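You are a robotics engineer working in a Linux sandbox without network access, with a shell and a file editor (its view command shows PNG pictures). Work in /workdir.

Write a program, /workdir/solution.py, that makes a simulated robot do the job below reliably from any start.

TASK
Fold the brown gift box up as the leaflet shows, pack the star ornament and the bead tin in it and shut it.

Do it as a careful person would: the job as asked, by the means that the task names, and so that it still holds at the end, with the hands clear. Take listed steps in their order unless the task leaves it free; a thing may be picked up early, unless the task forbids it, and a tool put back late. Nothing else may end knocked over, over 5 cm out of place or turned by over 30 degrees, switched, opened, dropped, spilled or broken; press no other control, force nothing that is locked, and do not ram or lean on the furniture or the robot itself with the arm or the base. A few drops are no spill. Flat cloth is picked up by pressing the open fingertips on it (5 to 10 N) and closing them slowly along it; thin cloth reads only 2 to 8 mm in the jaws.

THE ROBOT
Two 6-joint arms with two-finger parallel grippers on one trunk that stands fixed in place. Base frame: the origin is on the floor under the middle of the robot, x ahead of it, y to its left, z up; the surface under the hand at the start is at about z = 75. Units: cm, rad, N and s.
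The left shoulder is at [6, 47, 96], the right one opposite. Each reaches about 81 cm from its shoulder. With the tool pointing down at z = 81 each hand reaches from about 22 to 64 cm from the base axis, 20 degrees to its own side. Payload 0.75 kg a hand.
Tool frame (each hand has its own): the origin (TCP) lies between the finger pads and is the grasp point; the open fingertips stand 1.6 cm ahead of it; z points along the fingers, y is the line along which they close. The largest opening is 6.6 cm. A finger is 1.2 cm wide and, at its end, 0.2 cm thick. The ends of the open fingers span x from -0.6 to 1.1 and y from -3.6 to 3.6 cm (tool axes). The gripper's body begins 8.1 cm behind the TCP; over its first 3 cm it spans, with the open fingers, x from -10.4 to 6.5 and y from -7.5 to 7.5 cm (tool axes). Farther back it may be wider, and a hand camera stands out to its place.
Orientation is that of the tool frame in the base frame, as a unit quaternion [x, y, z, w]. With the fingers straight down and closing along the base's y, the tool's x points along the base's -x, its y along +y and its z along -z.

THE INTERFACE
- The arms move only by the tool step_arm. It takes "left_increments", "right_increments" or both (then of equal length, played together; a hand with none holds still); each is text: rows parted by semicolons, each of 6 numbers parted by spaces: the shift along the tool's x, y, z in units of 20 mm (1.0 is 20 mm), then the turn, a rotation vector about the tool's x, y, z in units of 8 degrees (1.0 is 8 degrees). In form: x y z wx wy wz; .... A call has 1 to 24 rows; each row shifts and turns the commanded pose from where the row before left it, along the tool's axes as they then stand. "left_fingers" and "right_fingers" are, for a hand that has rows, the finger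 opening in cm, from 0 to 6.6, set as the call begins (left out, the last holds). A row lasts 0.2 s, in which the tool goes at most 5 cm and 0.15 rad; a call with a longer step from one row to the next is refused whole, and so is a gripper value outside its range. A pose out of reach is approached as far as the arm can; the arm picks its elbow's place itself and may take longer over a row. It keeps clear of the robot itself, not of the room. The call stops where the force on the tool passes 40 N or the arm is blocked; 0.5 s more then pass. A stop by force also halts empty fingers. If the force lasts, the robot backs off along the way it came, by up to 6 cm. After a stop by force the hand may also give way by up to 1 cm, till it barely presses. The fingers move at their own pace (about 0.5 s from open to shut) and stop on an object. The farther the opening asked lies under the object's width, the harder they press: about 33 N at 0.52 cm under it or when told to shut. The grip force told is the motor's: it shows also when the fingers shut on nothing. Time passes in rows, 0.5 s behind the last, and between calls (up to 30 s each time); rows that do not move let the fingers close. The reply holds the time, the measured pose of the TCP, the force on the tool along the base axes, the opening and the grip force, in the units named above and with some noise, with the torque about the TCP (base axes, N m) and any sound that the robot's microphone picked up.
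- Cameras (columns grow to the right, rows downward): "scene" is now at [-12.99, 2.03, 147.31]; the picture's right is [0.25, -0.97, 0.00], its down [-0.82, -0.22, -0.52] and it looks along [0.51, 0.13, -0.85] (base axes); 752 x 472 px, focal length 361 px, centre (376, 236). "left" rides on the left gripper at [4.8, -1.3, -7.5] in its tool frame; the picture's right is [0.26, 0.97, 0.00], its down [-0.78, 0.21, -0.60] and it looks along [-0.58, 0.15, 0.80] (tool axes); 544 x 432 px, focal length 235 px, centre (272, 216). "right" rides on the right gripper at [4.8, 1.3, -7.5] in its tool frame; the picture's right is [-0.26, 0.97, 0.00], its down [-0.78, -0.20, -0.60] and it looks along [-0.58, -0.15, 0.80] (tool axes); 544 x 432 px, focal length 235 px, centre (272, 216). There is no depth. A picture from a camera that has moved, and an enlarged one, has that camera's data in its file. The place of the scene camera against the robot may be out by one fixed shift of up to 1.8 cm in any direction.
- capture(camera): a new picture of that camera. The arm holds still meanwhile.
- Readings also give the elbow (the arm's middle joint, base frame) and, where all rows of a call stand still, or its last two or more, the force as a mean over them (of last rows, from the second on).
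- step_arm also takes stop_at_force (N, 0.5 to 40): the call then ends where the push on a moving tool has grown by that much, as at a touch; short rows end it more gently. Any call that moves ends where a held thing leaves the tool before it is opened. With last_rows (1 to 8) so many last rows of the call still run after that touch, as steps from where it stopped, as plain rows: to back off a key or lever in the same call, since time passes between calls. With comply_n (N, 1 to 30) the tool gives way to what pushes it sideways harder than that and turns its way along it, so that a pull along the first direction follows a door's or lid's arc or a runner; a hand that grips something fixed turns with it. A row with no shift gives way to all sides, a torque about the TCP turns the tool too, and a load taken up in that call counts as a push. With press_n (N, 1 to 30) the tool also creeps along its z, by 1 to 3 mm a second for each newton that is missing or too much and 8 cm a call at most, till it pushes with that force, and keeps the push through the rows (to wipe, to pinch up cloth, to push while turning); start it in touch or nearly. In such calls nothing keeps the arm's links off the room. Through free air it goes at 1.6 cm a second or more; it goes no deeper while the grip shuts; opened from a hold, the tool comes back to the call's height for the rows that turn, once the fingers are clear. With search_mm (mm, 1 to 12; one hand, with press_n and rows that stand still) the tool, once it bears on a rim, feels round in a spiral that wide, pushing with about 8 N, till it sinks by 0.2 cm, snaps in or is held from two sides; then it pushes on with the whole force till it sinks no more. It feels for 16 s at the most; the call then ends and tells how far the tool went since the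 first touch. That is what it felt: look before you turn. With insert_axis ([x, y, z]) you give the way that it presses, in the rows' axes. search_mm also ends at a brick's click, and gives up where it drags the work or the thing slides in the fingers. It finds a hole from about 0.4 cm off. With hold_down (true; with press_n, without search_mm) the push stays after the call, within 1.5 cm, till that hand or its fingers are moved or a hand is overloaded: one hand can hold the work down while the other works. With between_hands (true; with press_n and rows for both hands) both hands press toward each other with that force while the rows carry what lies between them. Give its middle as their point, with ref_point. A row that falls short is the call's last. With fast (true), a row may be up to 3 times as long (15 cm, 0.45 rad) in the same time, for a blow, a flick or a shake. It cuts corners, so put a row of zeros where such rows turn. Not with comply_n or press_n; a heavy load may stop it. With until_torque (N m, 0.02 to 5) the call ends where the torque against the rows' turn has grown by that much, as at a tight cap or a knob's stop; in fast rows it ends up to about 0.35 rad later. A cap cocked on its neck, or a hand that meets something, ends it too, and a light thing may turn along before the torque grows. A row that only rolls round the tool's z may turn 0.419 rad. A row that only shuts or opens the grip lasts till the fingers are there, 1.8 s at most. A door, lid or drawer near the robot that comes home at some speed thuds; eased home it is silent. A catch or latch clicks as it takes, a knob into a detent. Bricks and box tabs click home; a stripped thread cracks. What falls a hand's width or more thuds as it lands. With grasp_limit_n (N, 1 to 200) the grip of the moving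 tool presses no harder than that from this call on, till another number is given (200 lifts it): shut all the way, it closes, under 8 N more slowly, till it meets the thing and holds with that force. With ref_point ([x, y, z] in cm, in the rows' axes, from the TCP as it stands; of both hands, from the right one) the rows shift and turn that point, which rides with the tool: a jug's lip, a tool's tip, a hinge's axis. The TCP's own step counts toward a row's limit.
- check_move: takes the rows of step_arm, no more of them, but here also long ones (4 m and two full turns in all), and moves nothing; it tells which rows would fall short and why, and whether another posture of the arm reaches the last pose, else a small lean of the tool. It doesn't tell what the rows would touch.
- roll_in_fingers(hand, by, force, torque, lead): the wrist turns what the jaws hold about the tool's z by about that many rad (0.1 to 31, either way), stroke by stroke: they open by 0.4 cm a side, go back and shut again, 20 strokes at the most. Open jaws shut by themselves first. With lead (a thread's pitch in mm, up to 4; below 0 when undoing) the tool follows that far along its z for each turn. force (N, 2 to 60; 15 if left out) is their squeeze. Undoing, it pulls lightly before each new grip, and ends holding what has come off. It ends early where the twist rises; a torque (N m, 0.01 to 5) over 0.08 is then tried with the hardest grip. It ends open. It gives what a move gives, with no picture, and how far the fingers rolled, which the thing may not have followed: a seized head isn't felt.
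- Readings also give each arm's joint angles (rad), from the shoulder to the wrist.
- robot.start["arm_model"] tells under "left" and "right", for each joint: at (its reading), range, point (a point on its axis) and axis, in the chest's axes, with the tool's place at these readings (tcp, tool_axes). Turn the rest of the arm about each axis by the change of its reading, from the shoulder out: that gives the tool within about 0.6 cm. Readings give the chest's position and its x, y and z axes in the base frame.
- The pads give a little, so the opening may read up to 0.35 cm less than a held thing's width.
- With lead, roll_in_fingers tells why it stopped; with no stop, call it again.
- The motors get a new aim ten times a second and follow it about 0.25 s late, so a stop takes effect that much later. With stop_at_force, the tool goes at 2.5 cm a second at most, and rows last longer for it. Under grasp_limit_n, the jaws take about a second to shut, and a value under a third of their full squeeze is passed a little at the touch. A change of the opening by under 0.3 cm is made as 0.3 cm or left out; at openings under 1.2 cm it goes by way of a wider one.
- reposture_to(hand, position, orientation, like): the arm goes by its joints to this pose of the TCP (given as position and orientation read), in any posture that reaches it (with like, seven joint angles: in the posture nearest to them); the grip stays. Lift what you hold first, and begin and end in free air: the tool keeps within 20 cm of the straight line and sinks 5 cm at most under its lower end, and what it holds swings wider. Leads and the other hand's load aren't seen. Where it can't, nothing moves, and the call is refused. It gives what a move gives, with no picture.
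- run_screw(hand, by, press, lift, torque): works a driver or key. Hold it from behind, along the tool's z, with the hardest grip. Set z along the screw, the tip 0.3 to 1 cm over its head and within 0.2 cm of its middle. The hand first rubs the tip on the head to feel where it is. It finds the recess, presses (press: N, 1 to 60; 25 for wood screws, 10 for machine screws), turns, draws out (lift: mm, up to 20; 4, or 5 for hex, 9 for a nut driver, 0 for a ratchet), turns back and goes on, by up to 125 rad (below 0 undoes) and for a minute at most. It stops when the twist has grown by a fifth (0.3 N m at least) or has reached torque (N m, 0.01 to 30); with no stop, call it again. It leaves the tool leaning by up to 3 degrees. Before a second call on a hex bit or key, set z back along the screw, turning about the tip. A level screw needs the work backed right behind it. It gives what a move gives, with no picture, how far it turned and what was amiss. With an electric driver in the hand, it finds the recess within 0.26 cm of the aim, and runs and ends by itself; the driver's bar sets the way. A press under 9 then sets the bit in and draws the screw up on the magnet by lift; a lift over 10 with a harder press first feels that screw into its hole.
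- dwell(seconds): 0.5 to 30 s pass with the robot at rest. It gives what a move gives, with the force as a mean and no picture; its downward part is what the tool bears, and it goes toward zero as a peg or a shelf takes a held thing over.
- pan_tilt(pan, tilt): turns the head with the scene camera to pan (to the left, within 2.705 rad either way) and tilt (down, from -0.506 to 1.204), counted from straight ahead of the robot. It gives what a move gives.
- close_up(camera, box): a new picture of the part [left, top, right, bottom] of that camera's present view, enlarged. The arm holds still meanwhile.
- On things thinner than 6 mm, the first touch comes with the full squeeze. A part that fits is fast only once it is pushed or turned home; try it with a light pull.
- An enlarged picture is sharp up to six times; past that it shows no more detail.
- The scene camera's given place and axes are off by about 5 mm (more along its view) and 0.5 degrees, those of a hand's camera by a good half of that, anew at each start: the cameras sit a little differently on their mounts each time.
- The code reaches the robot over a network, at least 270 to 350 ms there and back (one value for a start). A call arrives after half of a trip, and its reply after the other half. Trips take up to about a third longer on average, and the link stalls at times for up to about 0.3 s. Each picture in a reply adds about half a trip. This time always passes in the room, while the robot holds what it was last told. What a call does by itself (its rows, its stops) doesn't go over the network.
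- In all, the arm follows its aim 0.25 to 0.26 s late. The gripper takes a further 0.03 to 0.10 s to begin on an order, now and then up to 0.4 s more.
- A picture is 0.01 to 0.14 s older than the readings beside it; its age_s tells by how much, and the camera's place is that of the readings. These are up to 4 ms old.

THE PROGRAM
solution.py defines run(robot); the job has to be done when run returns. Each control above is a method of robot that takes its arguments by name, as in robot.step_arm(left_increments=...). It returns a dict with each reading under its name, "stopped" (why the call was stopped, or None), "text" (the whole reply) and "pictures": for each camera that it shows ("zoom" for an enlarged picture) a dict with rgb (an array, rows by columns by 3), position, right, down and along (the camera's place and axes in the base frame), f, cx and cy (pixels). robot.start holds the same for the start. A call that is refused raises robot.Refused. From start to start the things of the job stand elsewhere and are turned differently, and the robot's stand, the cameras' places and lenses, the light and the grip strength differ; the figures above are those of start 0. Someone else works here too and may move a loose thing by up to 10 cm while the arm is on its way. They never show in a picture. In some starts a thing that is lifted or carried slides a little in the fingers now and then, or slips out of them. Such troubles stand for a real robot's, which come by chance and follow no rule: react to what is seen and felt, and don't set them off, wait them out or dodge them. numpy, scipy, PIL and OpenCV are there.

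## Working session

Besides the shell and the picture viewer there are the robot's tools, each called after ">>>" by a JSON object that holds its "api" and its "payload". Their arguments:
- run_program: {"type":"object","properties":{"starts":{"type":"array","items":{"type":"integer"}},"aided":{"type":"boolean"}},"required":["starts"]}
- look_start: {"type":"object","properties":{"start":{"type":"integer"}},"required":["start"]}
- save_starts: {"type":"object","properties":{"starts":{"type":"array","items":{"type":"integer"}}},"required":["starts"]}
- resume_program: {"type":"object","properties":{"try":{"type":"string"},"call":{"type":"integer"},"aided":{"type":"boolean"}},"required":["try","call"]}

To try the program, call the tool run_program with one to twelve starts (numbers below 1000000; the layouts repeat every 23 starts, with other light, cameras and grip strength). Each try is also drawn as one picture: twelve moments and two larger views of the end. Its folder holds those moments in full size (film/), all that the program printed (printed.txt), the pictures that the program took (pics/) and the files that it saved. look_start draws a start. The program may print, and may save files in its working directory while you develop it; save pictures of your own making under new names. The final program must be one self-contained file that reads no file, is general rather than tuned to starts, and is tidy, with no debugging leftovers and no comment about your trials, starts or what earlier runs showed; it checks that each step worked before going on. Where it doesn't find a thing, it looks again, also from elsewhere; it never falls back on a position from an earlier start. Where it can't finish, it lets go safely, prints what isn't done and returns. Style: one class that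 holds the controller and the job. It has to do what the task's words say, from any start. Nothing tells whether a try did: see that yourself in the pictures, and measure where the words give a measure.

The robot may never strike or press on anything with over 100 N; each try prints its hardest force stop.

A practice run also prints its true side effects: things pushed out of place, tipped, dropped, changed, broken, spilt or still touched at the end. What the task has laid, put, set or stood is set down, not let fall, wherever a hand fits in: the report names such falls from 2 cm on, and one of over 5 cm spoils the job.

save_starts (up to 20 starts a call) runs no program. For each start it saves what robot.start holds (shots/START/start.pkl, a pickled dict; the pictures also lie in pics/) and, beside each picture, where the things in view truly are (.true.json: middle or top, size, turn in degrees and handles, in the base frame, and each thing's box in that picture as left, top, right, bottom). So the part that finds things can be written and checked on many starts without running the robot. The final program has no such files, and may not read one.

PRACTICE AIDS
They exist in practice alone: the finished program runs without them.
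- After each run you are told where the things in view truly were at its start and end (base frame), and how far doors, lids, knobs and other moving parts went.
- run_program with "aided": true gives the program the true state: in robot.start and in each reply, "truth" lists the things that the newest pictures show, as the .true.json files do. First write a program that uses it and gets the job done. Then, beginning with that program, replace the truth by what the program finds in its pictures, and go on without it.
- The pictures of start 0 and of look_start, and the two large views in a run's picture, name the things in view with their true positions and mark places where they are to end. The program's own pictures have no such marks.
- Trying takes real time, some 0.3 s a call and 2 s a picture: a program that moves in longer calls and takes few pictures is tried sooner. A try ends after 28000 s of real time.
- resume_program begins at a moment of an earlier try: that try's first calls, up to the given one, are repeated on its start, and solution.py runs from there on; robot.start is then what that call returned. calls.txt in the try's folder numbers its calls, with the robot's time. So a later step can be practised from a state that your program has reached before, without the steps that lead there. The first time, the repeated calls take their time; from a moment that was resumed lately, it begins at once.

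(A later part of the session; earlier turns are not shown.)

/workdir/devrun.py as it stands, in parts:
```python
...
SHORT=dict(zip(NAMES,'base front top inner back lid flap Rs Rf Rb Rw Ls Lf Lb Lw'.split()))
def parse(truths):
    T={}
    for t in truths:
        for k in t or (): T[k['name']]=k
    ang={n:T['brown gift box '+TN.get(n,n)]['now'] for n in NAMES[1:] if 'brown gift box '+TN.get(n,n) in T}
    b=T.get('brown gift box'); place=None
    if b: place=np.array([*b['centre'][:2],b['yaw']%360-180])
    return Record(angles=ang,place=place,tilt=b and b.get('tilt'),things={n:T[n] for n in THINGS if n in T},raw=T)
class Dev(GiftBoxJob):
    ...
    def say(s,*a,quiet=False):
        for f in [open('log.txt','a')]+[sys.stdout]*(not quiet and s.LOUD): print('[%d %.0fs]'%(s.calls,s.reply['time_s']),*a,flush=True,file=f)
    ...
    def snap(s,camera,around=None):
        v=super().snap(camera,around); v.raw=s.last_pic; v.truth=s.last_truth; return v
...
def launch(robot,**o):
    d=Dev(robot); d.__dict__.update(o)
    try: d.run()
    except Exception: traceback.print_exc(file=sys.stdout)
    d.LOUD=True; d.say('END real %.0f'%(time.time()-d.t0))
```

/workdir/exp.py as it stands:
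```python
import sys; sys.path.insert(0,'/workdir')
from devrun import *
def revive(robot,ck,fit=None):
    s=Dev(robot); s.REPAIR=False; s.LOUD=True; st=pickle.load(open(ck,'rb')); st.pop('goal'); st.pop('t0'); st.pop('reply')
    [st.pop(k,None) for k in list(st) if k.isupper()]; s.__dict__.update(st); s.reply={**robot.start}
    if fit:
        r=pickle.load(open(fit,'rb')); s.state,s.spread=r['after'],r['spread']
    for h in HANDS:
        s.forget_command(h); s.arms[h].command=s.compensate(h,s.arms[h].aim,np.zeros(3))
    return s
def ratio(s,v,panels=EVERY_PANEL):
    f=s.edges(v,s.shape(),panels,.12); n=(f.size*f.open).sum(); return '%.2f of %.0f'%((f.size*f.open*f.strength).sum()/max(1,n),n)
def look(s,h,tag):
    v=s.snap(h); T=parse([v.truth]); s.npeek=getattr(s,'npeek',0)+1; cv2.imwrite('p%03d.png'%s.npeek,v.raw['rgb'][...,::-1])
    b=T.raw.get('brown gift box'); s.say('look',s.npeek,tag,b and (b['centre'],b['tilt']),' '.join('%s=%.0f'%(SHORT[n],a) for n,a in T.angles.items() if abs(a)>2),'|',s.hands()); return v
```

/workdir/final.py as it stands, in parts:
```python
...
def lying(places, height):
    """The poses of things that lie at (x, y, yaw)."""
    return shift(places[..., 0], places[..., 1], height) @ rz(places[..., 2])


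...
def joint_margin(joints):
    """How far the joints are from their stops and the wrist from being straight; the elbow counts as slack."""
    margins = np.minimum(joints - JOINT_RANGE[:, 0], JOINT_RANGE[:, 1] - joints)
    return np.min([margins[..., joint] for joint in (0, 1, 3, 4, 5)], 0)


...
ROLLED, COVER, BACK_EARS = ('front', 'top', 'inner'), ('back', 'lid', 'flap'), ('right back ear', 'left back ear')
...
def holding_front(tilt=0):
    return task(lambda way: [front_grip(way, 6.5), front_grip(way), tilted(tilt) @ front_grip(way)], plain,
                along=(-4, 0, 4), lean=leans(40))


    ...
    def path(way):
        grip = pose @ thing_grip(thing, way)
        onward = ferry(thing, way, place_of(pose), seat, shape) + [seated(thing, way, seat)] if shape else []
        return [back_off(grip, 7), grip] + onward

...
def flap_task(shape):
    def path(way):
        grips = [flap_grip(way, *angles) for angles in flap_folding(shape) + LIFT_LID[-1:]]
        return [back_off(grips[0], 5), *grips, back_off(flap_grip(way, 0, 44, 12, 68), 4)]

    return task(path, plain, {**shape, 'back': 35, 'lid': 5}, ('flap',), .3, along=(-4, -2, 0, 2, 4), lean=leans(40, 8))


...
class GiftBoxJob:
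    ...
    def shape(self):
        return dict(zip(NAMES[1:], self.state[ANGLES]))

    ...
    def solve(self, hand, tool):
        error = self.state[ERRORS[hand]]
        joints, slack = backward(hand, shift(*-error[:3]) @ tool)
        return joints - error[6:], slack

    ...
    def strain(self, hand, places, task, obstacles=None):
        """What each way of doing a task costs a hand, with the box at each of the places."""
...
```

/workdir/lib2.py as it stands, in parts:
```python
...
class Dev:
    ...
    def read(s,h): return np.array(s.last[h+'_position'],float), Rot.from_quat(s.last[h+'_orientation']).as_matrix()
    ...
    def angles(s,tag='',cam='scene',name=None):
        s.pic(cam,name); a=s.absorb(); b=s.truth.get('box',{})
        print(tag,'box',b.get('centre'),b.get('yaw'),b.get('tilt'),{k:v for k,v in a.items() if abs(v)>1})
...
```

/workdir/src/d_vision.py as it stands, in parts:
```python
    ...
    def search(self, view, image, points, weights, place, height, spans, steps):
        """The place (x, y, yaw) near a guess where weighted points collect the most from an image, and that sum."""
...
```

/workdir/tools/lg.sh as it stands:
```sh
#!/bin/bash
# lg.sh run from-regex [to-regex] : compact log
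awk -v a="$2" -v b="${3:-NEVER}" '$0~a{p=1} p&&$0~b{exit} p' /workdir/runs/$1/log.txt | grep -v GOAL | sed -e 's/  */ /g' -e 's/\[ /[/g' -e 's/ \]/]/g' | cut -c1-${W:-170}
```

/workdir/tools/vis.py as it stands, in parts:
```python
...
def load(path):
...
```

```bash
cd /workdir; cat > /tmp/p243.py <<'EOF'
import sys; sys.path.insert(0,'/workdir')
from exp import *
START=pickle.load(open('/workdir/shots/0/start.pkl','rb'))
import os; os.chdir('/tmp')
s=revive(Record(start=START),'/workdir/runs/095_start243/ck719.pkl')
print(s.state[:17], s.state[17:29], s.state[29:41], s.mat)
here=s.state[None,PLACE]
np.set_printoptions(precision=2,suppress=True,linewidth=200)
t=holding_front()
for h in HANDS:
    c=s.strain(h,here,t)[0]; print(h,c.min(),t.values[c.argmin()])
    tools=lying(here,MAT_HEIGHT)[:,None,None]@t.tools
    j,sl=s.solve(h,tools)
    for k in np.argsort(c)[:6]: print('  ',t.values[k],c[k],'margin',joint_margin(j[0,k]),'slack',sl[0,k],j[0,k,0])
f=flap_task(s.shape())
for h in HANDS:
    c=s.strain(h,here,f)[0]; print('flap',h,c.min(),f.values[c.argmin()])
EOF
python /tmp/p243.py; W=200 tools/lg.sh 095_start243 "BEGIN flap" "BEGIN shut" | grep -v " move " | cut -c1-200 | head -40
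```

```text
[35.4 -7.9  7.1 89.  90.  90.  48.2 37.6 67.4 88.9 90.  87.8 90.1 90.4 90.3 86.6 90.3] [-0.5  0.4 -0.1 -0.  -0.   0.   0.   0.   0.  -0.  -0.1  0. ] [ 0.1 -0.1 -0.2 -0.  -0.   0.  -0.  -0.   0.   0.  -0.   0. ] [[ 28.  -49.5]
 [ 75.   15. ]]
left 26.261324459670657 [ 4. 10.  0.]
   [ 4. 10.  0.] 26.261324459670657 margin [0.07 0.08 0.08] slack [0.41 1.15 1.15] [-0.9   1.15  0.41 -0.12  1.72 -1.04]
   [ 0. 20.  0.] 27.29911413115873 margin [0.04 0.08 0.08] slack [0.34 1.38 1.38] [-0.9   1.18  0.39 -0.27  1.81 -1.05]
   [0. 0. 0.] 27.783332071329948 margin [0.35 0.29 0.29] slack [4.37 4.77 4.77] [-1.03  0.87  0.94  0.03  1.38 -1.17]
   [  0.   0. 180.] 27.86291367247413 margin [0.37 0.3  0.3 ] slack [4.68 5.08 5.08] [-1.04  0.85  0.97  0.03  1.37  1.96]
   [-4.  0.  0.] 28.12338138697166 margin [0.42 0.35 0.35] slack [5.9  6.31 6.31] [-1.1   0.8   1.07  0.03  1.32 -1.23]
   [ -4.   0. 180.] 28.189460122166118 margin [0.43 0.36 0.36] slack [6.16 6.57 6.57] [-1.11  0.79  1.09  0.03  1.31  1.89]
right 27.753843887772916 [0. 0. 0.]
   [0. 0. 0.] 27.753843887772916 margin [0.37 0.31 0.31] slack [4.99 5.39 5.39] [ 1.04  0.85  1.01 -0.04  1.31  0.87]
   [  0.   0. 180.] 27.892560563085844 margin [0.39 0.33 0.33] slack [5.45 5.86 5.86] [ 1.05  0.83  1.05 -0.04  1.29 -2.26]
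   [-4.  0.  0.] 28.093117112682506 margin [0.47 0.4  0.4 ] slack [7.36 7.79 7.79] [ 1.09  0.75  1.19 -0.04  1.22  0.93]
   [ -4.   0. 180.] 28.219853133566204 margin [0.48 0.41 0.41] slack [7.79 8.22 8.22] [ 1.11  0.74  1.22 -0.04  1.21 -2.2 ]
   [  0. -10.   0.] 28.2284547250505 margin [0.47 0.39 0.39] slack [7.71 7.66 7.66] [ 1.1   0.75  1.21 -0.21  1.11  1.01]
   [  0. -10. 180.] 28.339359591943275 margin [0.48 0.4  0.4 ] slack [8.14 8.1  8.1 ] [ 1.11  0.74  1.24 -0.21  1.09 -2.12]
flap left 95.53629802737152 [4. 8. 0.]
flap right 1.5073254991141325 [ 0. 24.  0.]
[586 1348s] BEGIN flap [35.2 -10.3 5.7] cost 1.7 ['right 0 0 180', 'left 0 -20 180']
[590 1362s] fit 66 ls 2s true [34.9 -10.3 6.] perr [0.4 0. -0.2] | 
[598 1374s] fit 67 r 0s true [35. -10.3 6.] perr [0.3 0.1 -0.3] | 
[614 1412s] fit 68 slr 32s true [35.2 -10.4 6.] perr [0.4 0. 0.] | back=38(-1) lid=19(+1) flap=66(+1)
[616 1412s] thing 1 star ornament scene (array([42.3, 7.2, 26.]), np.float64(75.6), 0.94) ([42.5, 7.2, 76.4], 115.0, 0)
[616 1412s] BEGIN seat star ornament [35.6 -10.4 6.] cost 1.4 ['right 0 0 210 180']
[616 1412s] pick right 0.0 -30.0 150.0 0.0
[619 1430s] fit 69 rs 0s true [35.2 -10.4 6.] perr [0.4 -0. 0.3] | 
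[620 1430s] thing 2 star ornament right (array([42.3, 6.9, 26.]), np.float64(75.6), 0.98) ([42.5, 7.2, 76.4], 115.0, 0)
[624 1435s] thing 3 star ornament right (array([42.3, 7. , 26.]), np.float64(75.6), 0.98) ([42.5, 7.2, 76.4], 115.0, 0)
[639 1463s] thing 4 star ornament right (array([32.3, -10.8, 14.3]), 75.3, 1.0) ([31.2, -10.6, 76.1], -113.0, 0)
[643 1472s] fit 70 sr 1s true [35.2 -10.4 6.] perr [0.4 0. 0.2] | 
[645 1472s] thing 5 bead tin scene (array([34. , 4.6, 0.]), np.float64(75.6), 0.91) ([33.7, 4.6, 76.4], 105.0, 0)
[645 1472s] BEGIN seat bead tin [35.6 -10.4 6.2] cost 0.5 ['right 0 0 0 0']
[645 1472s] pick right 60.0 -10.0 30.0 0.0
[648 1480s] fit 71 rs 0s true [35.2 -10.4 6.] perr [0.4 0. 0.3] | 
[649 1480s] thing 6 bead tin right (array([33.9, 4.4, 0.]), np.float64(75.6), 0.99) ([33.7, 4.6, 76.4], 105.0, 0)
[654 1486s] thing 7 bead tin right (array([34.1, 4.4, 0.]), np.float64(75.6), 0.99) ([33.7, 4.6, 76.4], 105.0, 0)
[672 1514s] thing 8 bead tin right (array([39. , -9.9, 6.3]), 75.3, 1.0) ([38.7, -10.0, 76.1], 81.0, 0)
[675 1520s] fit 72 sr 0s true [35.2 -10.4 6.] perr [0.4 0. 0.2] | 
```

```bash
cd /workdir; cat tools/tuck.py tools/tuck2.py | head -60; ls runs | sed 's/_start.*//' | sort | uniq -c | awk '$1>3' | tail -14
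```

```text
import sys,glob,pickle,re; sys.path.insert(0,'/workdir')
from devrun import *
for run in sys.argv[1:]:
  for d in sorted(glob.glob(f'/workdir/runs/{run}*')):
    if not os.path.isdir(d): continue
    for f in sorted(glob.glob(d+'/fit*.pkl')):
        r=pickle.load(open(f,'rb'))
        if r['step']=='shut' and r['released'] and r['engaged']:
            T=parse([v['truth'] for v in r['views']]); est=dict(zip(NAMES[1:],r['after'][ANGLES]))
            print(d[-11:],f[-7:-4],' '.join('%s=%.0f(%.0f)'%(n,T.angles.get(n,np.nan),est[n]) for n in ('front','back','lid','flap','right wing','left wing')), T.place, r['after'][:3]-T.place)
import sys,glob,re
for run in sys.argv[1:]:
  for d in sorted(glob.glob(f'/workdir/runs/{run}*/log.txt')):
    L=open(d).read().split('BEGIN shut')
    if len(L)<2: continue
    rows=[]
    for l in L[1].split('\n'):
        m=re.findall(r'(\w) op ([\d.]+)/\d+ r([-\d.]+) tip \[(.*?)\] miss \[(.*?)\] F \[(.*?)\]',l)
        if len(m)==2 and 3.2<float(m[1][1])<3.7:
            f=lambda s:[float(x) for x in s.split()]
            rows.append((f(m[0][3]),f(m[0][4]),f(m[0][5]),f(m[1][3]),f(m[1][4]),f(m[1][5])))
    print(d[14:25],' | '.join('p%+.1f t%+.1f,%+.1f F%d,%d'%(r[1][1],r[4][1],r[4][2],r[5][1],r[5][2]) for r in rows[-6:]))
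      4 070
      4 071
      4 072
      6 076
      8 077
     10 079
     12 082
     12 083
     12 092
     12 095
```

```bash
cd /workdir; cat > tools/tuck3.py <<'EOF'
import sys,glob,re
for run in sys.argv[1:]:
  for d in sorted(glob.glob(f'/workdir/runs/{run}*/log.txt')):
    for part in open(d).read().split('BEGIN shut')[1:]:
        rows=[]; fit=''
        for l in part.split('\n'):
            if re.search(r'fit \d+ [lr]s ',l) and 'lid' in l and not rows: fit=re.search(r'lid=\S+',l)[0] if 'lid=' in l else ''
            m=re.findall(r'(\w) op ([\d.]+)/\d+ r([-\d.]+) tip \[(.*?)\] miss \[(.*?)\] F \[(.*?)\]',l)
            if len(m)==2 and 3.2<float(m[1][1])<3.7 and float(m[1][2])<-30:
                f=lambda s:[float(x) for x in s.split()]
                rows.append((f(m[0][3]),f(m[0][4]),f(m[0][5]),f(m[1][3]),f(m[1][4]),f(m[1][5])))
        if rows: print(d[14:26],fit,'n',len(rows),'maxFy',max(r[5][1] for r in rows),'maxFz',max(r[5][2] for r in rows),'high %.1f'%max(r[4][2] for r in rows),'at z %.1f'%max(rows,key=lambda r:r[4][2])[3][2],'dx %.1f'%max(abs(r[4][0]) for r in rows),'dy %.1f'%max(r[4][1] for r in rows))
EOF
python tools/tuck3.py 082 083 092 095
```

```text
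082_start103 lid=65(+0) n 7 maxFy 7.0 maxFz 3.0 high -0.0 at z 11.3 dx 0.6 dy 0.3
082_start104 lid=62(+0) n 10 maxFy 8.0 maxFz 3.0 high 0.0 at z 13.1 dx 0.5 dy 0.1
082_start109 lid=67(+0) n 8 maxFy 11.0 maxFz 8.0 high 0.3 at z 6.8 dx 0.3 dy 0.4
082_start112 lid=66(+0) n 8 maxFy 6.0 maxFz 4.0 high 0.2 at z 11.3 dx 0.5 dy 0.0
082_start113 lid=63(-1) n 10 maxFy 13.0 maxFz 4.0 high 0.1 at z 6.6 dx 0.3 dy 0.2
082_start94/ lid=67(-0) n 9 maxFy 7.0 maxFz 4.0 high 0.3 at z 6.8 dx 0.5 dy 0.1
082_start95/ lid=65(+1) n 9 maxFy 9.0 maxFz 3.0 high 0.1 at z 12.1 dx 0.2 dy -0.0
082_start96/ lid=63(+1) n 7 maxFy 7.0 maxFz 4.0 high 0.2 at z 6.7 dx 0.5 dy 0.1
083_start100 lid=66(-1) n 7 maxFy 7.0 maxFz 3.0 high -0.0 at z 7.2 dx 0.3 dy 0.2
083_start101 lid=63(+1) n 7 maxFy 6.0 maxFz 3.0 high 0.1 at z 8.2 dx 0.3 dy 0.2
083_start109 lid=61(+0) n 11 maxFy 8.0 maxFz 3.0 high 0.2 at z 13.4 dx 0.4 dy 0.1
083_start110 lid=66(+0) n 8 maxFy 7.0 maxFz 3.0 high -0.0 at z 10.2 dx 0.3 dy -0.0
083_start114 lid=64(+1) n 7 maxFy 9.0 maxFz 4.0 high -0.0 at z 10.8 dx 0.2 dy 0.2
083_start115 lid=63(+1) n 10 maxFy 7.0 maxFz 4.0 high 0.2 at z 6.7 dx 0.3 dy 0.0
083_start116 lid=65(-3) n 9 maxFy 7.0 maxFz 3.0 high 0.1 at z 13.0 dx 0.7 dy 0.1
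083_start129 lid=59(+1) n 10 maxFy 7.0 maxFz 3.0 high 0.2 at z 7.4 dx 0.7 dy 0.1
083_start130 lid=62(-1) n 9 maxFy 9.0 maxFz 3.0 high 0.2 at z 6.8 dx 0.4 dy 0.0
083_start97/ lid=66(+0) n 7 maxFy 8.0 maxFz 3.0 high -0.0 at z 6.5 dx 0.1 dy 0.1
095_start231 lid=63(+2) n 10 maxFy 7.0 maxFz 3.0 high 0.2 at z 12.6 dx 0.4 dy 0.1
095_start232 lid=66(+0) n 10 maxFy 13.0 maxFz 5.0 high -0.0 at z 11.9 dx 0.6 dy 0.4
095_start234 lid=64(+1) n 7 maxFy 6.0 maxFz 2.0 high 0.2 at z 6.7 dx 0.5 dy 0.1
095_start235 lid=67(-0) n 8 maxFy 7.0 maxFz 3.0 high -0.1 at z 11.7 dx 0.4 dy 0.1
095_start236 lid=67(+2) n 22 maxFy 15.0 maxFz 8.0 high 0.6 at z 7.1 dx 1.2 dy 0.8
095_start236 lid=67(-0) n 14 maxFy 2.0 maxFz 7.0 high 0.4 at z 6.9 dx 0.6 dy 0.1
095_start236 lid=67(+1) n 6 maxFy 7.0 maxFz 3.0 high 0.2 at z 9.9 dx 0.2 dy 0.1
095_start241 lid=59(+1) n 11 maxFy 8.0 maxFz 4.0 high 0.1 at z 13.8 dx 0.6 dy 0.1
095_start242 lid=67(-0) n 31 maxFy 16.0 maxFz 29.0 high 3.1 at z 9.6 dx 1.4 dy 1.4
095_start244 lid=66(+1) n 7 maxFy 10.0 maxFz 4.0 high 0.0 at z 11.1 dx 0.1 dy 0.1
095_start245 lid=67(+1) n 10 maxFy 8.0 maxFz 3.0 high 0.1 at z 11.5 dx 0.5 dy 0.2
095_start246 lid=65(-1) n 10 maxFy 8.0 maxFz 3.0 high 0.3 at z 12.8 dx 0.5 dy 0.1
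095_start247 lid=65(+1) n 7 maxFy 11.0 maxFz 6.0 high -0.2 at z 11.2 dx 0.6 dy 0.4
```

```bash
cd /workdir; W=260 tools/lg.sh 095_start236 "TROUBLE shut the lid the box has come" | cut -c1-230 | awk '/lid=67/{c++} c==1' | head -34; ls runs/095_start242/ck8* runs/095_start236/ck[67]*
```

```text
[722 1582s] fit 75 ls 1s true [48.3 3. 15.] perr [-0.1 0. 0.3] | lid=67(+2) Rb=90(-3) Lb=90(-5)
[724 1586s] move r op 5.40/1 r49.1 tip [-0.17 -6.91 4.67] miss [-0.1 -0.1 -0.5] F [-1 -1 3] l op 3.38/0 r-40.3 tip [-0.06 7.14 11.46] miss [-0.1 -0.1 0.1] F [3 -3 -1]
[725 1587s] move r op 5.40/0 r49.1 tip [-0.17 -6.9 4.67] miss [-0.1 -0.1 -0.5] F [-2 -1 3] l op 3.38/0 r-39.9 tip [-0.03 7.19 11.23] miss [-0. -0. -0.1] F [-3 3 0]
[726 1588s] move r op 5.44/1 r49.3 tip [-0.18 -6.78 4.25] miss [-0.2 -0.1 -0.9] F [-4 -1 4] l op 3.38/0 r-40.2 tip [0.12 6.58 10.6] miss [0.1 0. 0.] F [-3 2 2]
[727 1590s] move r op 5.40/1 r49.2 tip [-0.48 -6.21 4.2] miss [-0.5 0.3 -0.9] F [-1 -4 2] l op 3.46/1 r-39.9 tip [0.2 5.76 9.97] miss [0.2 0.2 -0.1] F [-3 8 2]
[728 1591s] move r op 5.44/2 r49.2 tip [-0.35 -6.46 4.17] miss [-0.3 0.1 -0.9] F [2 -7 3] l op 3.49/2 r-39.9 tip [0.67 5.22 9.83] miss [0.7 0.3 0.1] F [-1 11 4]
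[729 1593s] move r op 5.40/1 r49.2 tip [-0.28 -6.61 4.2] miss [-0.3 -0.1 -0.9] F [0 -6 4] l op 3.46/3 r-39.7 tip [0.72 5.45 7.91] miss [0.7 0.4 -0.2] F [1 8 5]
[730 1594s] move r op 5.44/1 r49.2 tip [-0.21 -6.75 4.19] miss [-0.2 -0.3 -0.9] F [-1 -6 3] l op 3.49/3 r-39.5 tip [0.79 5.35 7.87] miss [0.8 0.5 -0.2] F [-1 11 4]
[731 1595s] move r op 5.44/1 r49.2 tip [-0.19 -6.8 4.19] miss [-0.2 -0.5 -0.9] F [-2 -8 3] l op 3.49/3 r-39.6 tip [0.87 5.28 7.83] miss [0.9 0.7 -0.3] F [-1 14 4]
[732 1596s] move r op 5.44/2 r49.2 tip [-0.15 -6.9 4.2] miss [-0.2 -0.6 -0.9] F [-3 -8 4] l op 3.49/3 r-39.6 tip [1. 5.23 7.24] miss [1. 0.8 0.] F [-3 15 8]
[733 1598s] move r op 5.44/2 r49.0 tip [-0.07 -7.03 4.18] miss [-0.1 -0.8 -0.9] F [-6 -9 4] l op 3.49/3 r-39.8 tip [1.17 5.05 7.24] miss [1.2 0.7 0.] F [-3 14 6]
[734 1598s] move r op 5.44/2 r49.0 tip [-0.04 -7.05 4.18] miss [-0. -0.8 -0.9] F [-6 -9 4] l op 3.49/3 r-39.8 tip [1.18 5.04 7.24] miss [1.2 0.7 0.] F [-3 14 5]
[735 1600s] move r op 5.44/1 r49.0 tip [-0.23 -6.66 4.2] miss [-0.2 -0.4 -0.9] F [-5 -5 1] l op 3.38/0 r-40.6 tip [0.59 4.35 6.95] miss [0.6 -0. 0.4] F [0 4 5]
[736 1602s] move r op 5.36/0 r49.2 tip [-1.17 -4.99 4.29] miss [-1.2 1.4 -0.8] F [-2 0 1] l op 3.38/0 r-40.6 tip [-0.56 3.89 10.02] miss [-0.6 -0.6 0.3] F [1 -1 -2]
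[737 1604s] move r op 5.40/1 r49.6 tip [-1.34 -4.93 4.28] miss [-1.3 1.7 -0.8] F [5 1 -1] l op 3.38/0 r-40.6 tip [-0.84 4.37 10.07] miss [-0.8 -0.9 0.3] F [2 -3 -2]
[738 1605s] move r op 5.36/0 r49.4 tip [-1.35 -4.96 4.28] miss [-1.4 1.7 -0.8] F [1 0 0] l op 3.38/0 r-40.2 tip [-1.04 4.71 8.11] miss [-1. -0.8 0.] F [1 0 3]
[739 1606s] move r op 5.36/0 r49.4 tip [-1.34 -4.96 4.28] miss [-1.3 1.7 -0.8] F [0 0 0] l op 3.38/0 r-40.2 tip [-1.01 4.71 7.33] miss [-1. -0.9 0.1] F [0 0 1]
[740 1608s] move r op 5.40/1 r49.5 tip [-1.3 -4.99 4.28] miss [-1.3 1.6 -0.8] F [2 2 0] l op 3.38/0 r-40.9 tip [-0.9 4.53 7.08] miss [-0.9 -1.1 0.5] F [-2 2 5]
[741 1610s] move r op 5.40/0 r49.4 tip [-1.25 -4.97 4.27] miss [-1.3 1.7 -0.8] F [3 0 0] l op 3.38/0 r-40.5 tip [-0.67 4.55 10.11] miss [-0.7 -0.7 0.4] F [0 0 -2]
[742 1611s] move r op 5.40/0 r49.5 tip [-1.25 -4.97 4.28] miss [-1.2 1.7 -0.8] F [2 0 0] l op 3.38/0 r-40.5 tip [-0.65 4.55 10.15] miss [-0.7 -0.7 0.4] F [1 0 -2]
[743 1613s] move r op 5.36/0 r49.5 tip [-1.3 -4.96 4.29] miss [-1.3 1.7 -0.8] F [-4 0 1] l op 3.38/0 r-40.3 tip [-0.93 4.78 8.11] miss [-0.9 -0.7 0.] F [0 -1 2]
[744 1614s] move r op 5.36/0 r49.5 tip [-1.3 -4.96 4.3] miss [-1.3 1.7 -0.8] F [0 0 1] l op 3.38/0 r-40.3 tip [-0.9 4.81 7.4] miss [-0.9 -0.8 0.2] F [0 -1 2]
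[745 1616s] move r op 5.40/0 r49.5 tip [-1.29 -4.96 4.3] miss [-1.3 1.7 -0.8] F [-1 -2 0] l op 3.38/0 r-40.7 tip [-0.87 4.68 7.13] miss [-0.9 -0.9 0.6] F [-1 3 5]
[747 1622s] move r op 5.36/0 r63.9 tip [-0.13 -20.2 9.84] miss [-0.1 0.1 -0.1] F [1 0 -2]
[747 1622s] TROUBLE shut the lid the flap has caught on the front wall @ ['shut', 'tuck_flap']
[755 1638s] fit 76 s 14s true [47.4 5.7 10.] perr [0. -0.2 -0.5] | Rf=90(+4)
[759 1652s] fit 77 ls 0s true [47.4 5.7 10.] perr [-0. -0.2 -0.5] | flap=30(+3)
[761 1655s] move l op 2.48/0 r-0.2 tip [0.01 7.79 6.19] miss [0. -0. -0.1] F [3 -5 0]
[762 1657s] move l op 2.48/0 r0.2 tip [0.11 7.92 1.96] miss [0.1 0.1 -0.] F [-1 -1 2]
[763 1658s] move l op 0.83/34 r0.1 tip [0.09 7.92 1.88] miss [0.1 0.1 -0.1] F [-1 1 4]
[764 1662s] move l op 0.83/33 r-0.4 tip [-9.64 -0.63 1.97] miss [0.2 0. -0.] F [-3 7 3]
[764 1662s] haul left [47.4 5.5 9.5] -> [44. -1.5 52.5]
[769 1673s] fit 78 sl 0s true [44.3 -1.5 53.] perr [0. -0. -0.4] | flap=30(+5)
[769 1673s] BEGIN flap [44.3 -1.5 52.6] cost 2.1 ['right 4 8 180', 'left 4 20 0']
runs/095_start236/ck625.pkl
runs/095_start236/ck669.pkl
runs/095_start236/ck72.pkl
runs/095_start236/ck755.pkl
runs/095_start236/ck797.pkl
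runs/095_start242/ck801.pkl
runs/095_start242/ck893.pkl
```

```bash
cd /workdir; W=260 tools/lg.sh 095_start245 "TROUBLE shut the lid the box has come" | cut -c1-230 | awk '/lid=67/{c++} c==1' | head -14; cat > solution.py <<'EOF'
import sys; sys.path.insert(0,'/workdir')
from devrun import *
import devrun
class X(Dev):
    def go_together(s,*a,**k):
        super().go_together(*a,**k)
        if s.step=='shut':
            v=s.snap('scene'); T=parse([v.truth]); s.npeek=getattr(s,'npeek',0)+1
            cv2.imwrite('p%03d.png'%s.npeek,v.raw['rgb'][...,::-1])
            s.say('peek',s.npeek,T.place,T.tilt,' '.join('%s=%.0f'%(SHORT[n],a) for n,a in T.angles.items() if n in COVER+('left wing','right wing')))
devrun.Dev=X
def run(robot): launch(robot,REPAIR=False,TRIES=1,resume='/workdir/runs/095_start242/ck801.pkl')
EOF
```

```text
[865 1940s] fit 91 ls 1s true [41.4 -6.6 8.] perr [-0.5 0. -0.3] | lid=67(+1)
[867 1944s] move r op 5.43/1 r49.1 tip [-0.19 -6.78 4.66] miss [-0.2 -0.1 -0.5] F [-2 -2 2] l op 3.40/0 r-40.0 tip [0.06 7.31 11.54] miss [0.1 0.2 0.1] F [3 -3 0]
[868 1945s] move r op 5.43/0 r49.1 tip [-0.19 -6.78 4.66] miss [-0.2 -0.1 -0.5] F [-1 -1 3] l op 3.40/0 r-39.8 tip [-0.13 7.28 11.3] miss [-0.1 0.1 -0.2] F [-3 4 0]
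[869 1946s] move r op 5.43/1 r49.1 tip [-0.16 -6.79 4.65] miss [-0.1 -0.1 -0.5] F [-2 -1 3] l op 3.40/0 r-39.9 tip [-0.08 7.25 11.33] miss [-0.1 0.1 -0.2] F [-2 4 0]
[870 1948s] move r op 5.43/1 r49.1 tip [-0.16 -6.78 4.65] miss [-0.2 -0.1 -0.5] F [-2 0 3] l op 3.40/0 r-39.8 tip [-0.06 6.55 10.6] miss [-0.1 0. -0.1] F [-4 3 1]
[871 1950s] move r op 5.40/0 r49.4 tip [-0.13 -6.59 4.69] miss [-0.1 -0.1 -0.4] F [-2 -1 2] l op 3.43/0 r-39.8 tip [-0.08 5.63 10.15] miss [-0.1 0.1 -0.] F [-1 6 2]
[872 1951s] move r op 5.43/1 r49.2 tip [-0.09 -6.58 4.67] miss [-0.1 -0.1 -0.4] F [-3 -6 3] l op 3.46/1 r-39.8 tip [-0.2 4.65 9.71] miss [-0.2 -0.1 -0.2] F [-3 8 2]
[873 1952s] move r op 5.43/1 r49.2 tip [-0.08 -6.57 4.65] miss [-0.1 -0.1 -0.5] F [-3 -3 4] l op 3.43/0 r-39.8 tip [-0.39 4.89 8.94] miss [-0.4 -0.1 -0.3] F [1 1 3]
[874 1954s] move r op 5.43/1 r49.2 tip [-0.08 -6.55 4.62] miss [-0.1 -0. -0.5] F [0 -4 2] l op 3.43/1 r-39.8 tip [-0.51 4.99 7.77] miss [-0.5 -0.2 -0.3] F [1 3 2]
[875 1956s] move r op 5.43/0 r49.2 tip [-0.08 -6.54 4.62] miss [-0.1 0. -0.5] F [0 -3 1] l op 3.46/2 r-39.9 tip [-0.46 4.97 7.12] miss [-0.5 -0.4 -0.1] F [0 1 3]
[876 1957s] move r op 5.43/0 r49.2 tip [-0.09 -6.51 4.62] miss [-0.1 0.1 -0.5] F [1 -2 1] l op 3.46/2 r-40.1 tip [-0.48 5.07 6.67] miss [-0.5 -0.5 0.1] F [1 1 3]
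[877 1960s] move r op 5.40/0 r49.1 tip [-0.13 -6.56 4.54] miss [-0.1 0.1 -0.6] F [0 0 1] l op 3.38/0 r-14.5 tip [-0.35 6.55 6.27] miss [-0.4 0.3 -0.7] F [-2 5 1]
[878 1964s] move r op 5.40/0 r49.0 tip [-0.16 -6.59 4.5] miss [-0.2 0. -0.6] F [0 1 1] l op 3.40/0 r0.6 tip [-0.48 6.49 5.19] miss [-0.5 0.2 -0.2] F [-4 6 13]
[880 1970s] move r op 5.40/0 r61.7 tip [-0.04 -20.08 10.35] miss [-0. -0.1 0.] F [0 0 -2]
```

>>> {"api": "resume_program", "payload": {"try": "095_start242", "call": 801, "aided": true}}

```text
start 242: the program ran to its end; ended at 1906 s after 87 calls; force stops 0; side effects: none; picture: runs/096_start242/film.png
truly, at the start (base frame, cm): brown gift box middle [42.5, 2.8, 75.1], turned 151.0 degrees; star ornament middle [40.2, 30.5, 76.4], turned -80.0 degrees; brown gift box inside top [42.4, 2.7, 75.3], turned 151.0 degrees; bead tin middle [49.5, 30.5, 76.4], turned -90.0 degrees; brown gift box right side middle [33.5, 7.7, 75.1], turned to -0.0 degrees (shut 90.0, open 0.0); brown gift box right back ear middle [28.4, -1.6, 75.1], turned to 0.0 degrees (shut 90.0, open 0.0); brown gift box back wall middle [37.3, -6.6, 75.1], turned to -0.0 degrees (shut 90.0, open 0.0); brown gift box right front ear middle [38.6, 17.2, 75.1], turned to -0.0 degrees (shut 90.0, open 0.0); brown gift box right lid wing middle [24.2, -11.4, 75.1], turned to 0.0 degrees (shut 90.0, open 0.0); brown gift box front wall middle [47.6, 12.3, 75.1], turned to -0.0 degrees (shut 90.0, open 0.0); brown gift box left side middle [51.4, -2.0, 75.1], turned to -0.0 degrees (shut 90.0, open 0.0); brown gift box lid middle [32.4, -15.5, 75.1], turned to 0.0 degrees (shut 90.0, open 0.0); brown gift box left back ear middle [46.3, -11.4, 75.1],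 turned to 0.0 degrees (shut 90.0, open 0.0); brown gift box wall top middle [49.0, 14.8, 75.1], turned to -0.0 degrees (shut 90.0, open 0.0); brown gift box left lid wing middle [40.3, -20.2, 75.1], turned to 0.0 degrees (shut 90.0, open 0.0); brown gift box inner wall middle [50.3, 17.3, 75.1], turned to -0.0 degrees (shut 90.0, open 0.0)
truly, at the end (base frame, cm): brown gift box middle [41.3, 7.6, 75.1], turned -173.0 degrees; star ornament middle [37.8, 7.1, 76.1], turned -42.0 degrees; brown gift box inside top [41.3, 7.4, 75.3], turned -173.0 degrees; bead tin middle [44.9, 8.0, 76.1], turned -23.0 degrees; folded yellow t-shirt middle [40.0, 46.5, 78.1], turned -89.0 degrees; paint dabber middle [39.0, -34.5, 78.9], turned 90.0 degrees; folded red t-shirt middle [41.0, 46.9, 76.0], turned -91.0 degrees; orange beaker middle [49.0, -36.0, 77.3], turned 90.0 degrees; ornament board middle [44.9, 30.5, 75.3], turned -90.0 degrees; brown gift box wall top middle [40.3, 15.4, 80.3], turned to 89.7 degrees (shut 90.0, open 0.0); brown gift box front wall middle [40.2, 15.7, 77.7], turned to 89.4 degrees (shut 90.0, open 0.0); brown gift box inner wall middle [40.3, 15.0, 77.7], turned to 89.5 degrees (shut 90.0, open 0.0)
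truly, parts that move: brown gift box right side turns from 90 (shut) to 0 (open) degrees: -0 at the start, -0 to 138.2 on the way, 90.4 at the end; brown gift box right back ear turns from 90 (shut) to 0 (open) degrees: 0 at the start, -5.2 to 147.6 on the way, 87.5 at the end; brown gift box back wall turns from 90 (shut) to 0 (open) degrees: -0 at the start, -1.6 to 90.5 on the way, 49.7 at the end; brown gift box right front ear turns from 90 (shut) to 0 (open) degrees: -0 at the start, -5 to 148.2 on the way, 89.6 at the end; brown gift box right lid wing turns from 90 (shut) to 0 (open) degrees: 0 at the start, 0 to 152.8 on the way, 89.9 at the end; brown gift box front wall turns from 90 (shut) to 0 (open) degrees: -0 at the start, -0.8 to 90.7 on the way, 89.4 at the end; brown gift box left side turns from 90 (shut) to 0 (open) degrees: -0 at the start, -0 to 134.3 on the way, 89.4 at the end; brown gift box lid turns from 90 (shut) to 0 (open) degrees: 0 at the start, -0.8 to 91.3 on the way, 53.8 at the end
Not done: shut the lid
[888 1905s] END real 152
```

```bash
cd /workdir; W=260 tools/lg.sh 096_start242 "BEGIN shut" | cut -c1-200 | tail -42; cd runs/096_start242; ls p0*.png
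```

```text
[838 1837s] move l op 0.00/23 r-49.8 tip [0.05 7.65 5.41] miss [0. 0.1 -0.1] F [0 -1 11] r op 5.38/0 r65.8 tip [-0.17 -9.61 6.28] miss [-0.2 0.1 -0.2] F [-4 -3 2]
[839 1839s] move l op 0.00/24 r-49.8 tip [0.05 7.65 5.41] miss [0. 0.1 -0.1] F [0 -1 10] r op 5.38/0 r65.8 tip [-0.22 -8. 6.05] miss [-0.2 0.2 -0.4] F [-3 -3 2]
[840 1840s] move l op 0.00/24 r-49.8 tip [0.05 7.65 5.41] miss [0. 0.1 -0.1] F [1 -1 10] r op 5.41/1 r66.0 tip [-0.47 -7.29 5.42] miss [-0.5 0.1 -0.7] F [-2 -3 3]
[841 1842s] move l op 0.00/23 r-49.8 tip [0.05 7.65 5.41] miss [0. 0.1 -0.1] F [1 -1 10] r op 5.38/0 r59.3 tip [-0.58 -6.99 4.93] miss [-0.6 0. -1.] F [-2 -3 0]
[842 1843s] move l op 0.00/23 r-49.8 tip [0.06 7.66 5.41] miss [0. 0.1 -0.1] F [0 -1 10] r op 5.41/0 r54.6 tip [-0.37 -6.89 4.97] miss [-0.4 -0.1 -0.5] F [-2 -3 0]
[843 1844s] move l op 0.00/23 r-49.8 tip [0.08 7.7 5.4] miss [0.1 0.1 -0.2] F [1 1 9] r op 5.41/0 r49.9 tip [-0.18 -6.9 5.13] miss [-0.2 -0.3 0.] F [-5 -7 7]
[844 1845s] move l op 0.00/24 r-49.8 tip [0.08 7.71 5.4] miss [0.1 0.1 -0.2] F [0 0 11] r op 5.41/1 r49.5 tip [-0.15 -6.9 5.14] miss [-0.2 -0.3 0.] F [-5 -7 8]
[846 1846s] lying shut left False 0.09 of 35 [41.3 7.2 7.] 0
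[847 1846s] lying shut scene True 0.66 of 92 [41.3 7.2 7.] 0
[850 1851s] fit 91 ls 1s true [41.3 7.2 7.] perr [-0.2 0. 0.3] | lid=73(-0) flap=63(+27) Lb=90(-5)
[852 1856s] move r op 5.44/2 r49.2 tip [-0.28 -6.83 4.31] miss [-0.3 -0.2 -0.8] F [-4 -2 5] l op 3.39/0 r-39.9 tip [0.02 6.03 8.67] miss [0. 0.1 -0.] F [-2 2 0]
[853 1856s] peek 1 [41.3 7.2 7.] 0 back=90 lid=82 flap=62 Rw=90 Lw=90
[854 1858s] move r op 5.41/1 r49.2 tip [-0.27 -6.79 4.29] miss [-0.3 -0.3 -0.8] F [-5 -5 6] l op 3.39/0 r-39.9 tip [-0.06 5.14 8.6] miss [-0.1 -0.2 -0.] F [-3 2 1]
[855 1858s] peek 2 [41.3 7.2 7.] 0 back=90 lid=82 flap=60 Rw=90 Lw=90
[856 1860s] move r op 5.38/0 r49.4 tip [-0.26 -6.74 4.3] miss [-0.3 -0.3 -0.8] F [2 0 1] l op 3.39/0 r-40.1 tip [-0.14 4.68 8.65] miss [-0.1 -0.3 0.1] F [-2 3 1]
[857 1860s] peek 3 [41.3 7.2 7.] 0 back=90 lid=82 flap=60 Rw=90 Lw=90
[858 1862s] move r op 5.38/0 r49.3 tip [-0.37 -6.65 4.29] miss [-0.4 -0.1 -0.8] F [0 0 1] l op 3.39/0 r-40.1 tip [-0.38 4.81 8.08] miss [-0.4 -0.4 -0.] F [1 -1 2]
[859 1862s] peek 4 [41.3 7.2 7.] 0 back=90 lid=83 flap=54 Rw=90 Lw=90
[860 1863s] move r op 5.38/0 r49.2 tip [-0.38 -6.63 4.26] miss [-0.4 -0.1 -0.9] F [1 1 0] l op 3.36/0 r-40.3 tip [-0.39 4.9 7.31] miss [-0.4 -0.5 0.1] F [-1 1 6]
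[861 1863s] peek 5 [41.3 7.2 7.] 0 back=90 lid=87 flap=32 Rw=90 Lw=90
[862 1865s] move r op 5.38/0 r49.2 tip [-0.41 -6.67 4.2] miss [-0.4 -0. -0.9] F [2 1 -1] l op 3.33/0 r-40.8 tip [-0.39 4.84 7.] miss [-0.4 -0.8 0.5] F [-1 -2 6]
[863 1865s] peek 6 [41.3 7.2 7.] 0 back=89 lid=89 flap=13 Rw=90 Lw=90
[864 1868s] move r op 5.38/1 r49.0 tip [-0.5 -6.7 4.14] miss [-0.5 -0.1 -1.] F [0 -1 2] l op 3.39/0 r-40.4 tip [-0.31 5.11 8.71] miss [-0.3 -0.4 0.1] F [-1 0 -2]
[865 1868s] peek 7 [41.3 7.3 7.] 0 back=90 lid=85 flap=35 Rw=90 Lw=90
[866 1870s] move r op 5.38/0 r49.2 tip [-0.5 -6.66 4.22] miss [-0.5 -0.1 -0.9] F [-3 -2 2] l op 3.39/0 r-40.3 tip [-0.22 4.87 8.72] miss [-0.2 -0.3 0.2] F [-3 3 0]
[867 1870s] peek 8 [41.3 7.3 7.] 0 back=90 lid=84 flap=35 Rw=90 Lw=90
[868 1871s] move r op 5.38/1 r49.2 tip [-0.5 -6.63 4.25] miss [-0.5 -0.2 -0.9] F [-2 -2 2] l op 3.39/0 r-40.1 tip [-0.22 4.72 8.64] miss [-0.2 -0.2 0.1] F [-2 3 1]
[869 1871s] peek 9 [41.3 7.3 7.] 0 back=90 lid=84 flap=35 Rw=90 Lw=90
[870 1873s] move r op 5.38/0 r49.2 tip [-0.49 -6.61 4.26] miss [-0.5 -0.2 -0.9] F [-1 -2 2] l op 3.39/0 r-40.1 tip [-0.14 4.65 8.72] miss [-0.1 -0.3 0.2] F [-3 2 0]
[871 1873s] peek 10 [41.3 7.3 7.] 0 back=90 lid=84 flap=35 Rw=90 Lw=90
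[872 1875s] move r op 5.38/0 r49.3 tip [-0.46 -6.58 4.28] miss [-0.5 -0.1 -0.8] F [0 -1 2] l op 3.39/0 r-40.0 tip [-0.12 4.67 8.12] miss [-0.1 -0.3 0.] F [0 0 1]
[873 1875s] peek 11 [41.3 7.3 7.] 0 back=90 lid=83 flap=35 Rw=90 Lw=90
[874 1877s] move r op 5.38/0 r49.3 tip [-0.46 -6.57 4.27] miss [-0.5 -0.1 -0.8] F [1 -1 0] l op 3.39/0 r-40.2 tip [-0.18 4.7 7.28] miss [-0.2 -0.3 0.1] F [0 0 4]
[875 1877s] peek 12 [41.3 7.3 7.] 0 back=89 lid=88 flap=29 Rw=90 Lw=90
[876 1878s] move r op 5.38/0 r49.3 tip [-0.49 -6.57 4.25] miss [-0.5 -0.1 -0.9] F [0 -1 0] l op 3.33/0 r-40.6 tip [-0.18 4.61 6.97] miss [-0.2 -0.5 0.4] F [0 -1 6]
[877 1878s] peek 13 [41.3 7.3 7.] 0 back=88 lid=90 flap=12 Rw=90 Lw=90
[878 1882s] move r op 5.41/0 r49.1 tip [-0.61 -6.7 4.07] miss [-0.6 -0.1 -1.1] F [3 2 0] l op 3.39/0 r-14.3 tip [-0.08 6.68 6.62] miss [-0.1 0.4 -0.4] F [-2 2 0]
[879 1882s] peek 14 [41.3 7.6 7.] 0 back=90 lid=87 flap=31 Rw=90 Lw=90
[880 1887s] move r op 5.38/0 r49.1 tip [-0.62 -6.76 4.03] miss [-0.6 -0.1 -1.1] F [3 1 0] l op 3.39/0 r0.7 tip [0.12 6.56 5.57] miss [0.1 0.3 0.2] F [-3 4 14]
[882 1893s] move r op 5.38/0 r61.5 tip [0.23 -20.09 9.9] miss [0.2 0.1 -0.1] F [5 2 -3]
[888 1905s] fit 92 slr 10s true [41.3 7.6 7.] perr [-0.2 0.1 0.6] | back=86(-35) lid=75(-22) flap=27(+2) Lb=89(-3)
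[888 1905s] END real 152
p001.png
p002.png
p003.png
p004.png
p005.png
p006.png
p007.png
p008.png
p009.png
p010.png
p011.png
p012.png
p013.png
p014.png
```

```bash
cd /workdir; python tools/vis.py 095_start242 86 91; grep -h "flap=[0-9]*([+-][1-9][0-9])" runs/08[23]*/log.txt runs/095*/log.txt | grep -v "flap=8[5-9]" | wc -l; grep -l "flap=6[0-9]([+-][1-9][0-9])" runs/07[6-9]*/log.txt runs/08[23]*/log.txt runs/095*/log.txt
```

```text
86 [-0.   0.1  0.2] inner=93(+5) back=30(+2) lid=30(-4) flap=65(+27) 7.6s
91 [-0.1  0.1  0.5] lid=67(-0) flap=65(+27) Lb=90(-4) 0.9s
24
runs/082_start100/log.txt
runs/082_start111/log.txt
runs/083_start131/log.txt
runs/095_start236/log.txt
runs/095_start242/log.txt
```

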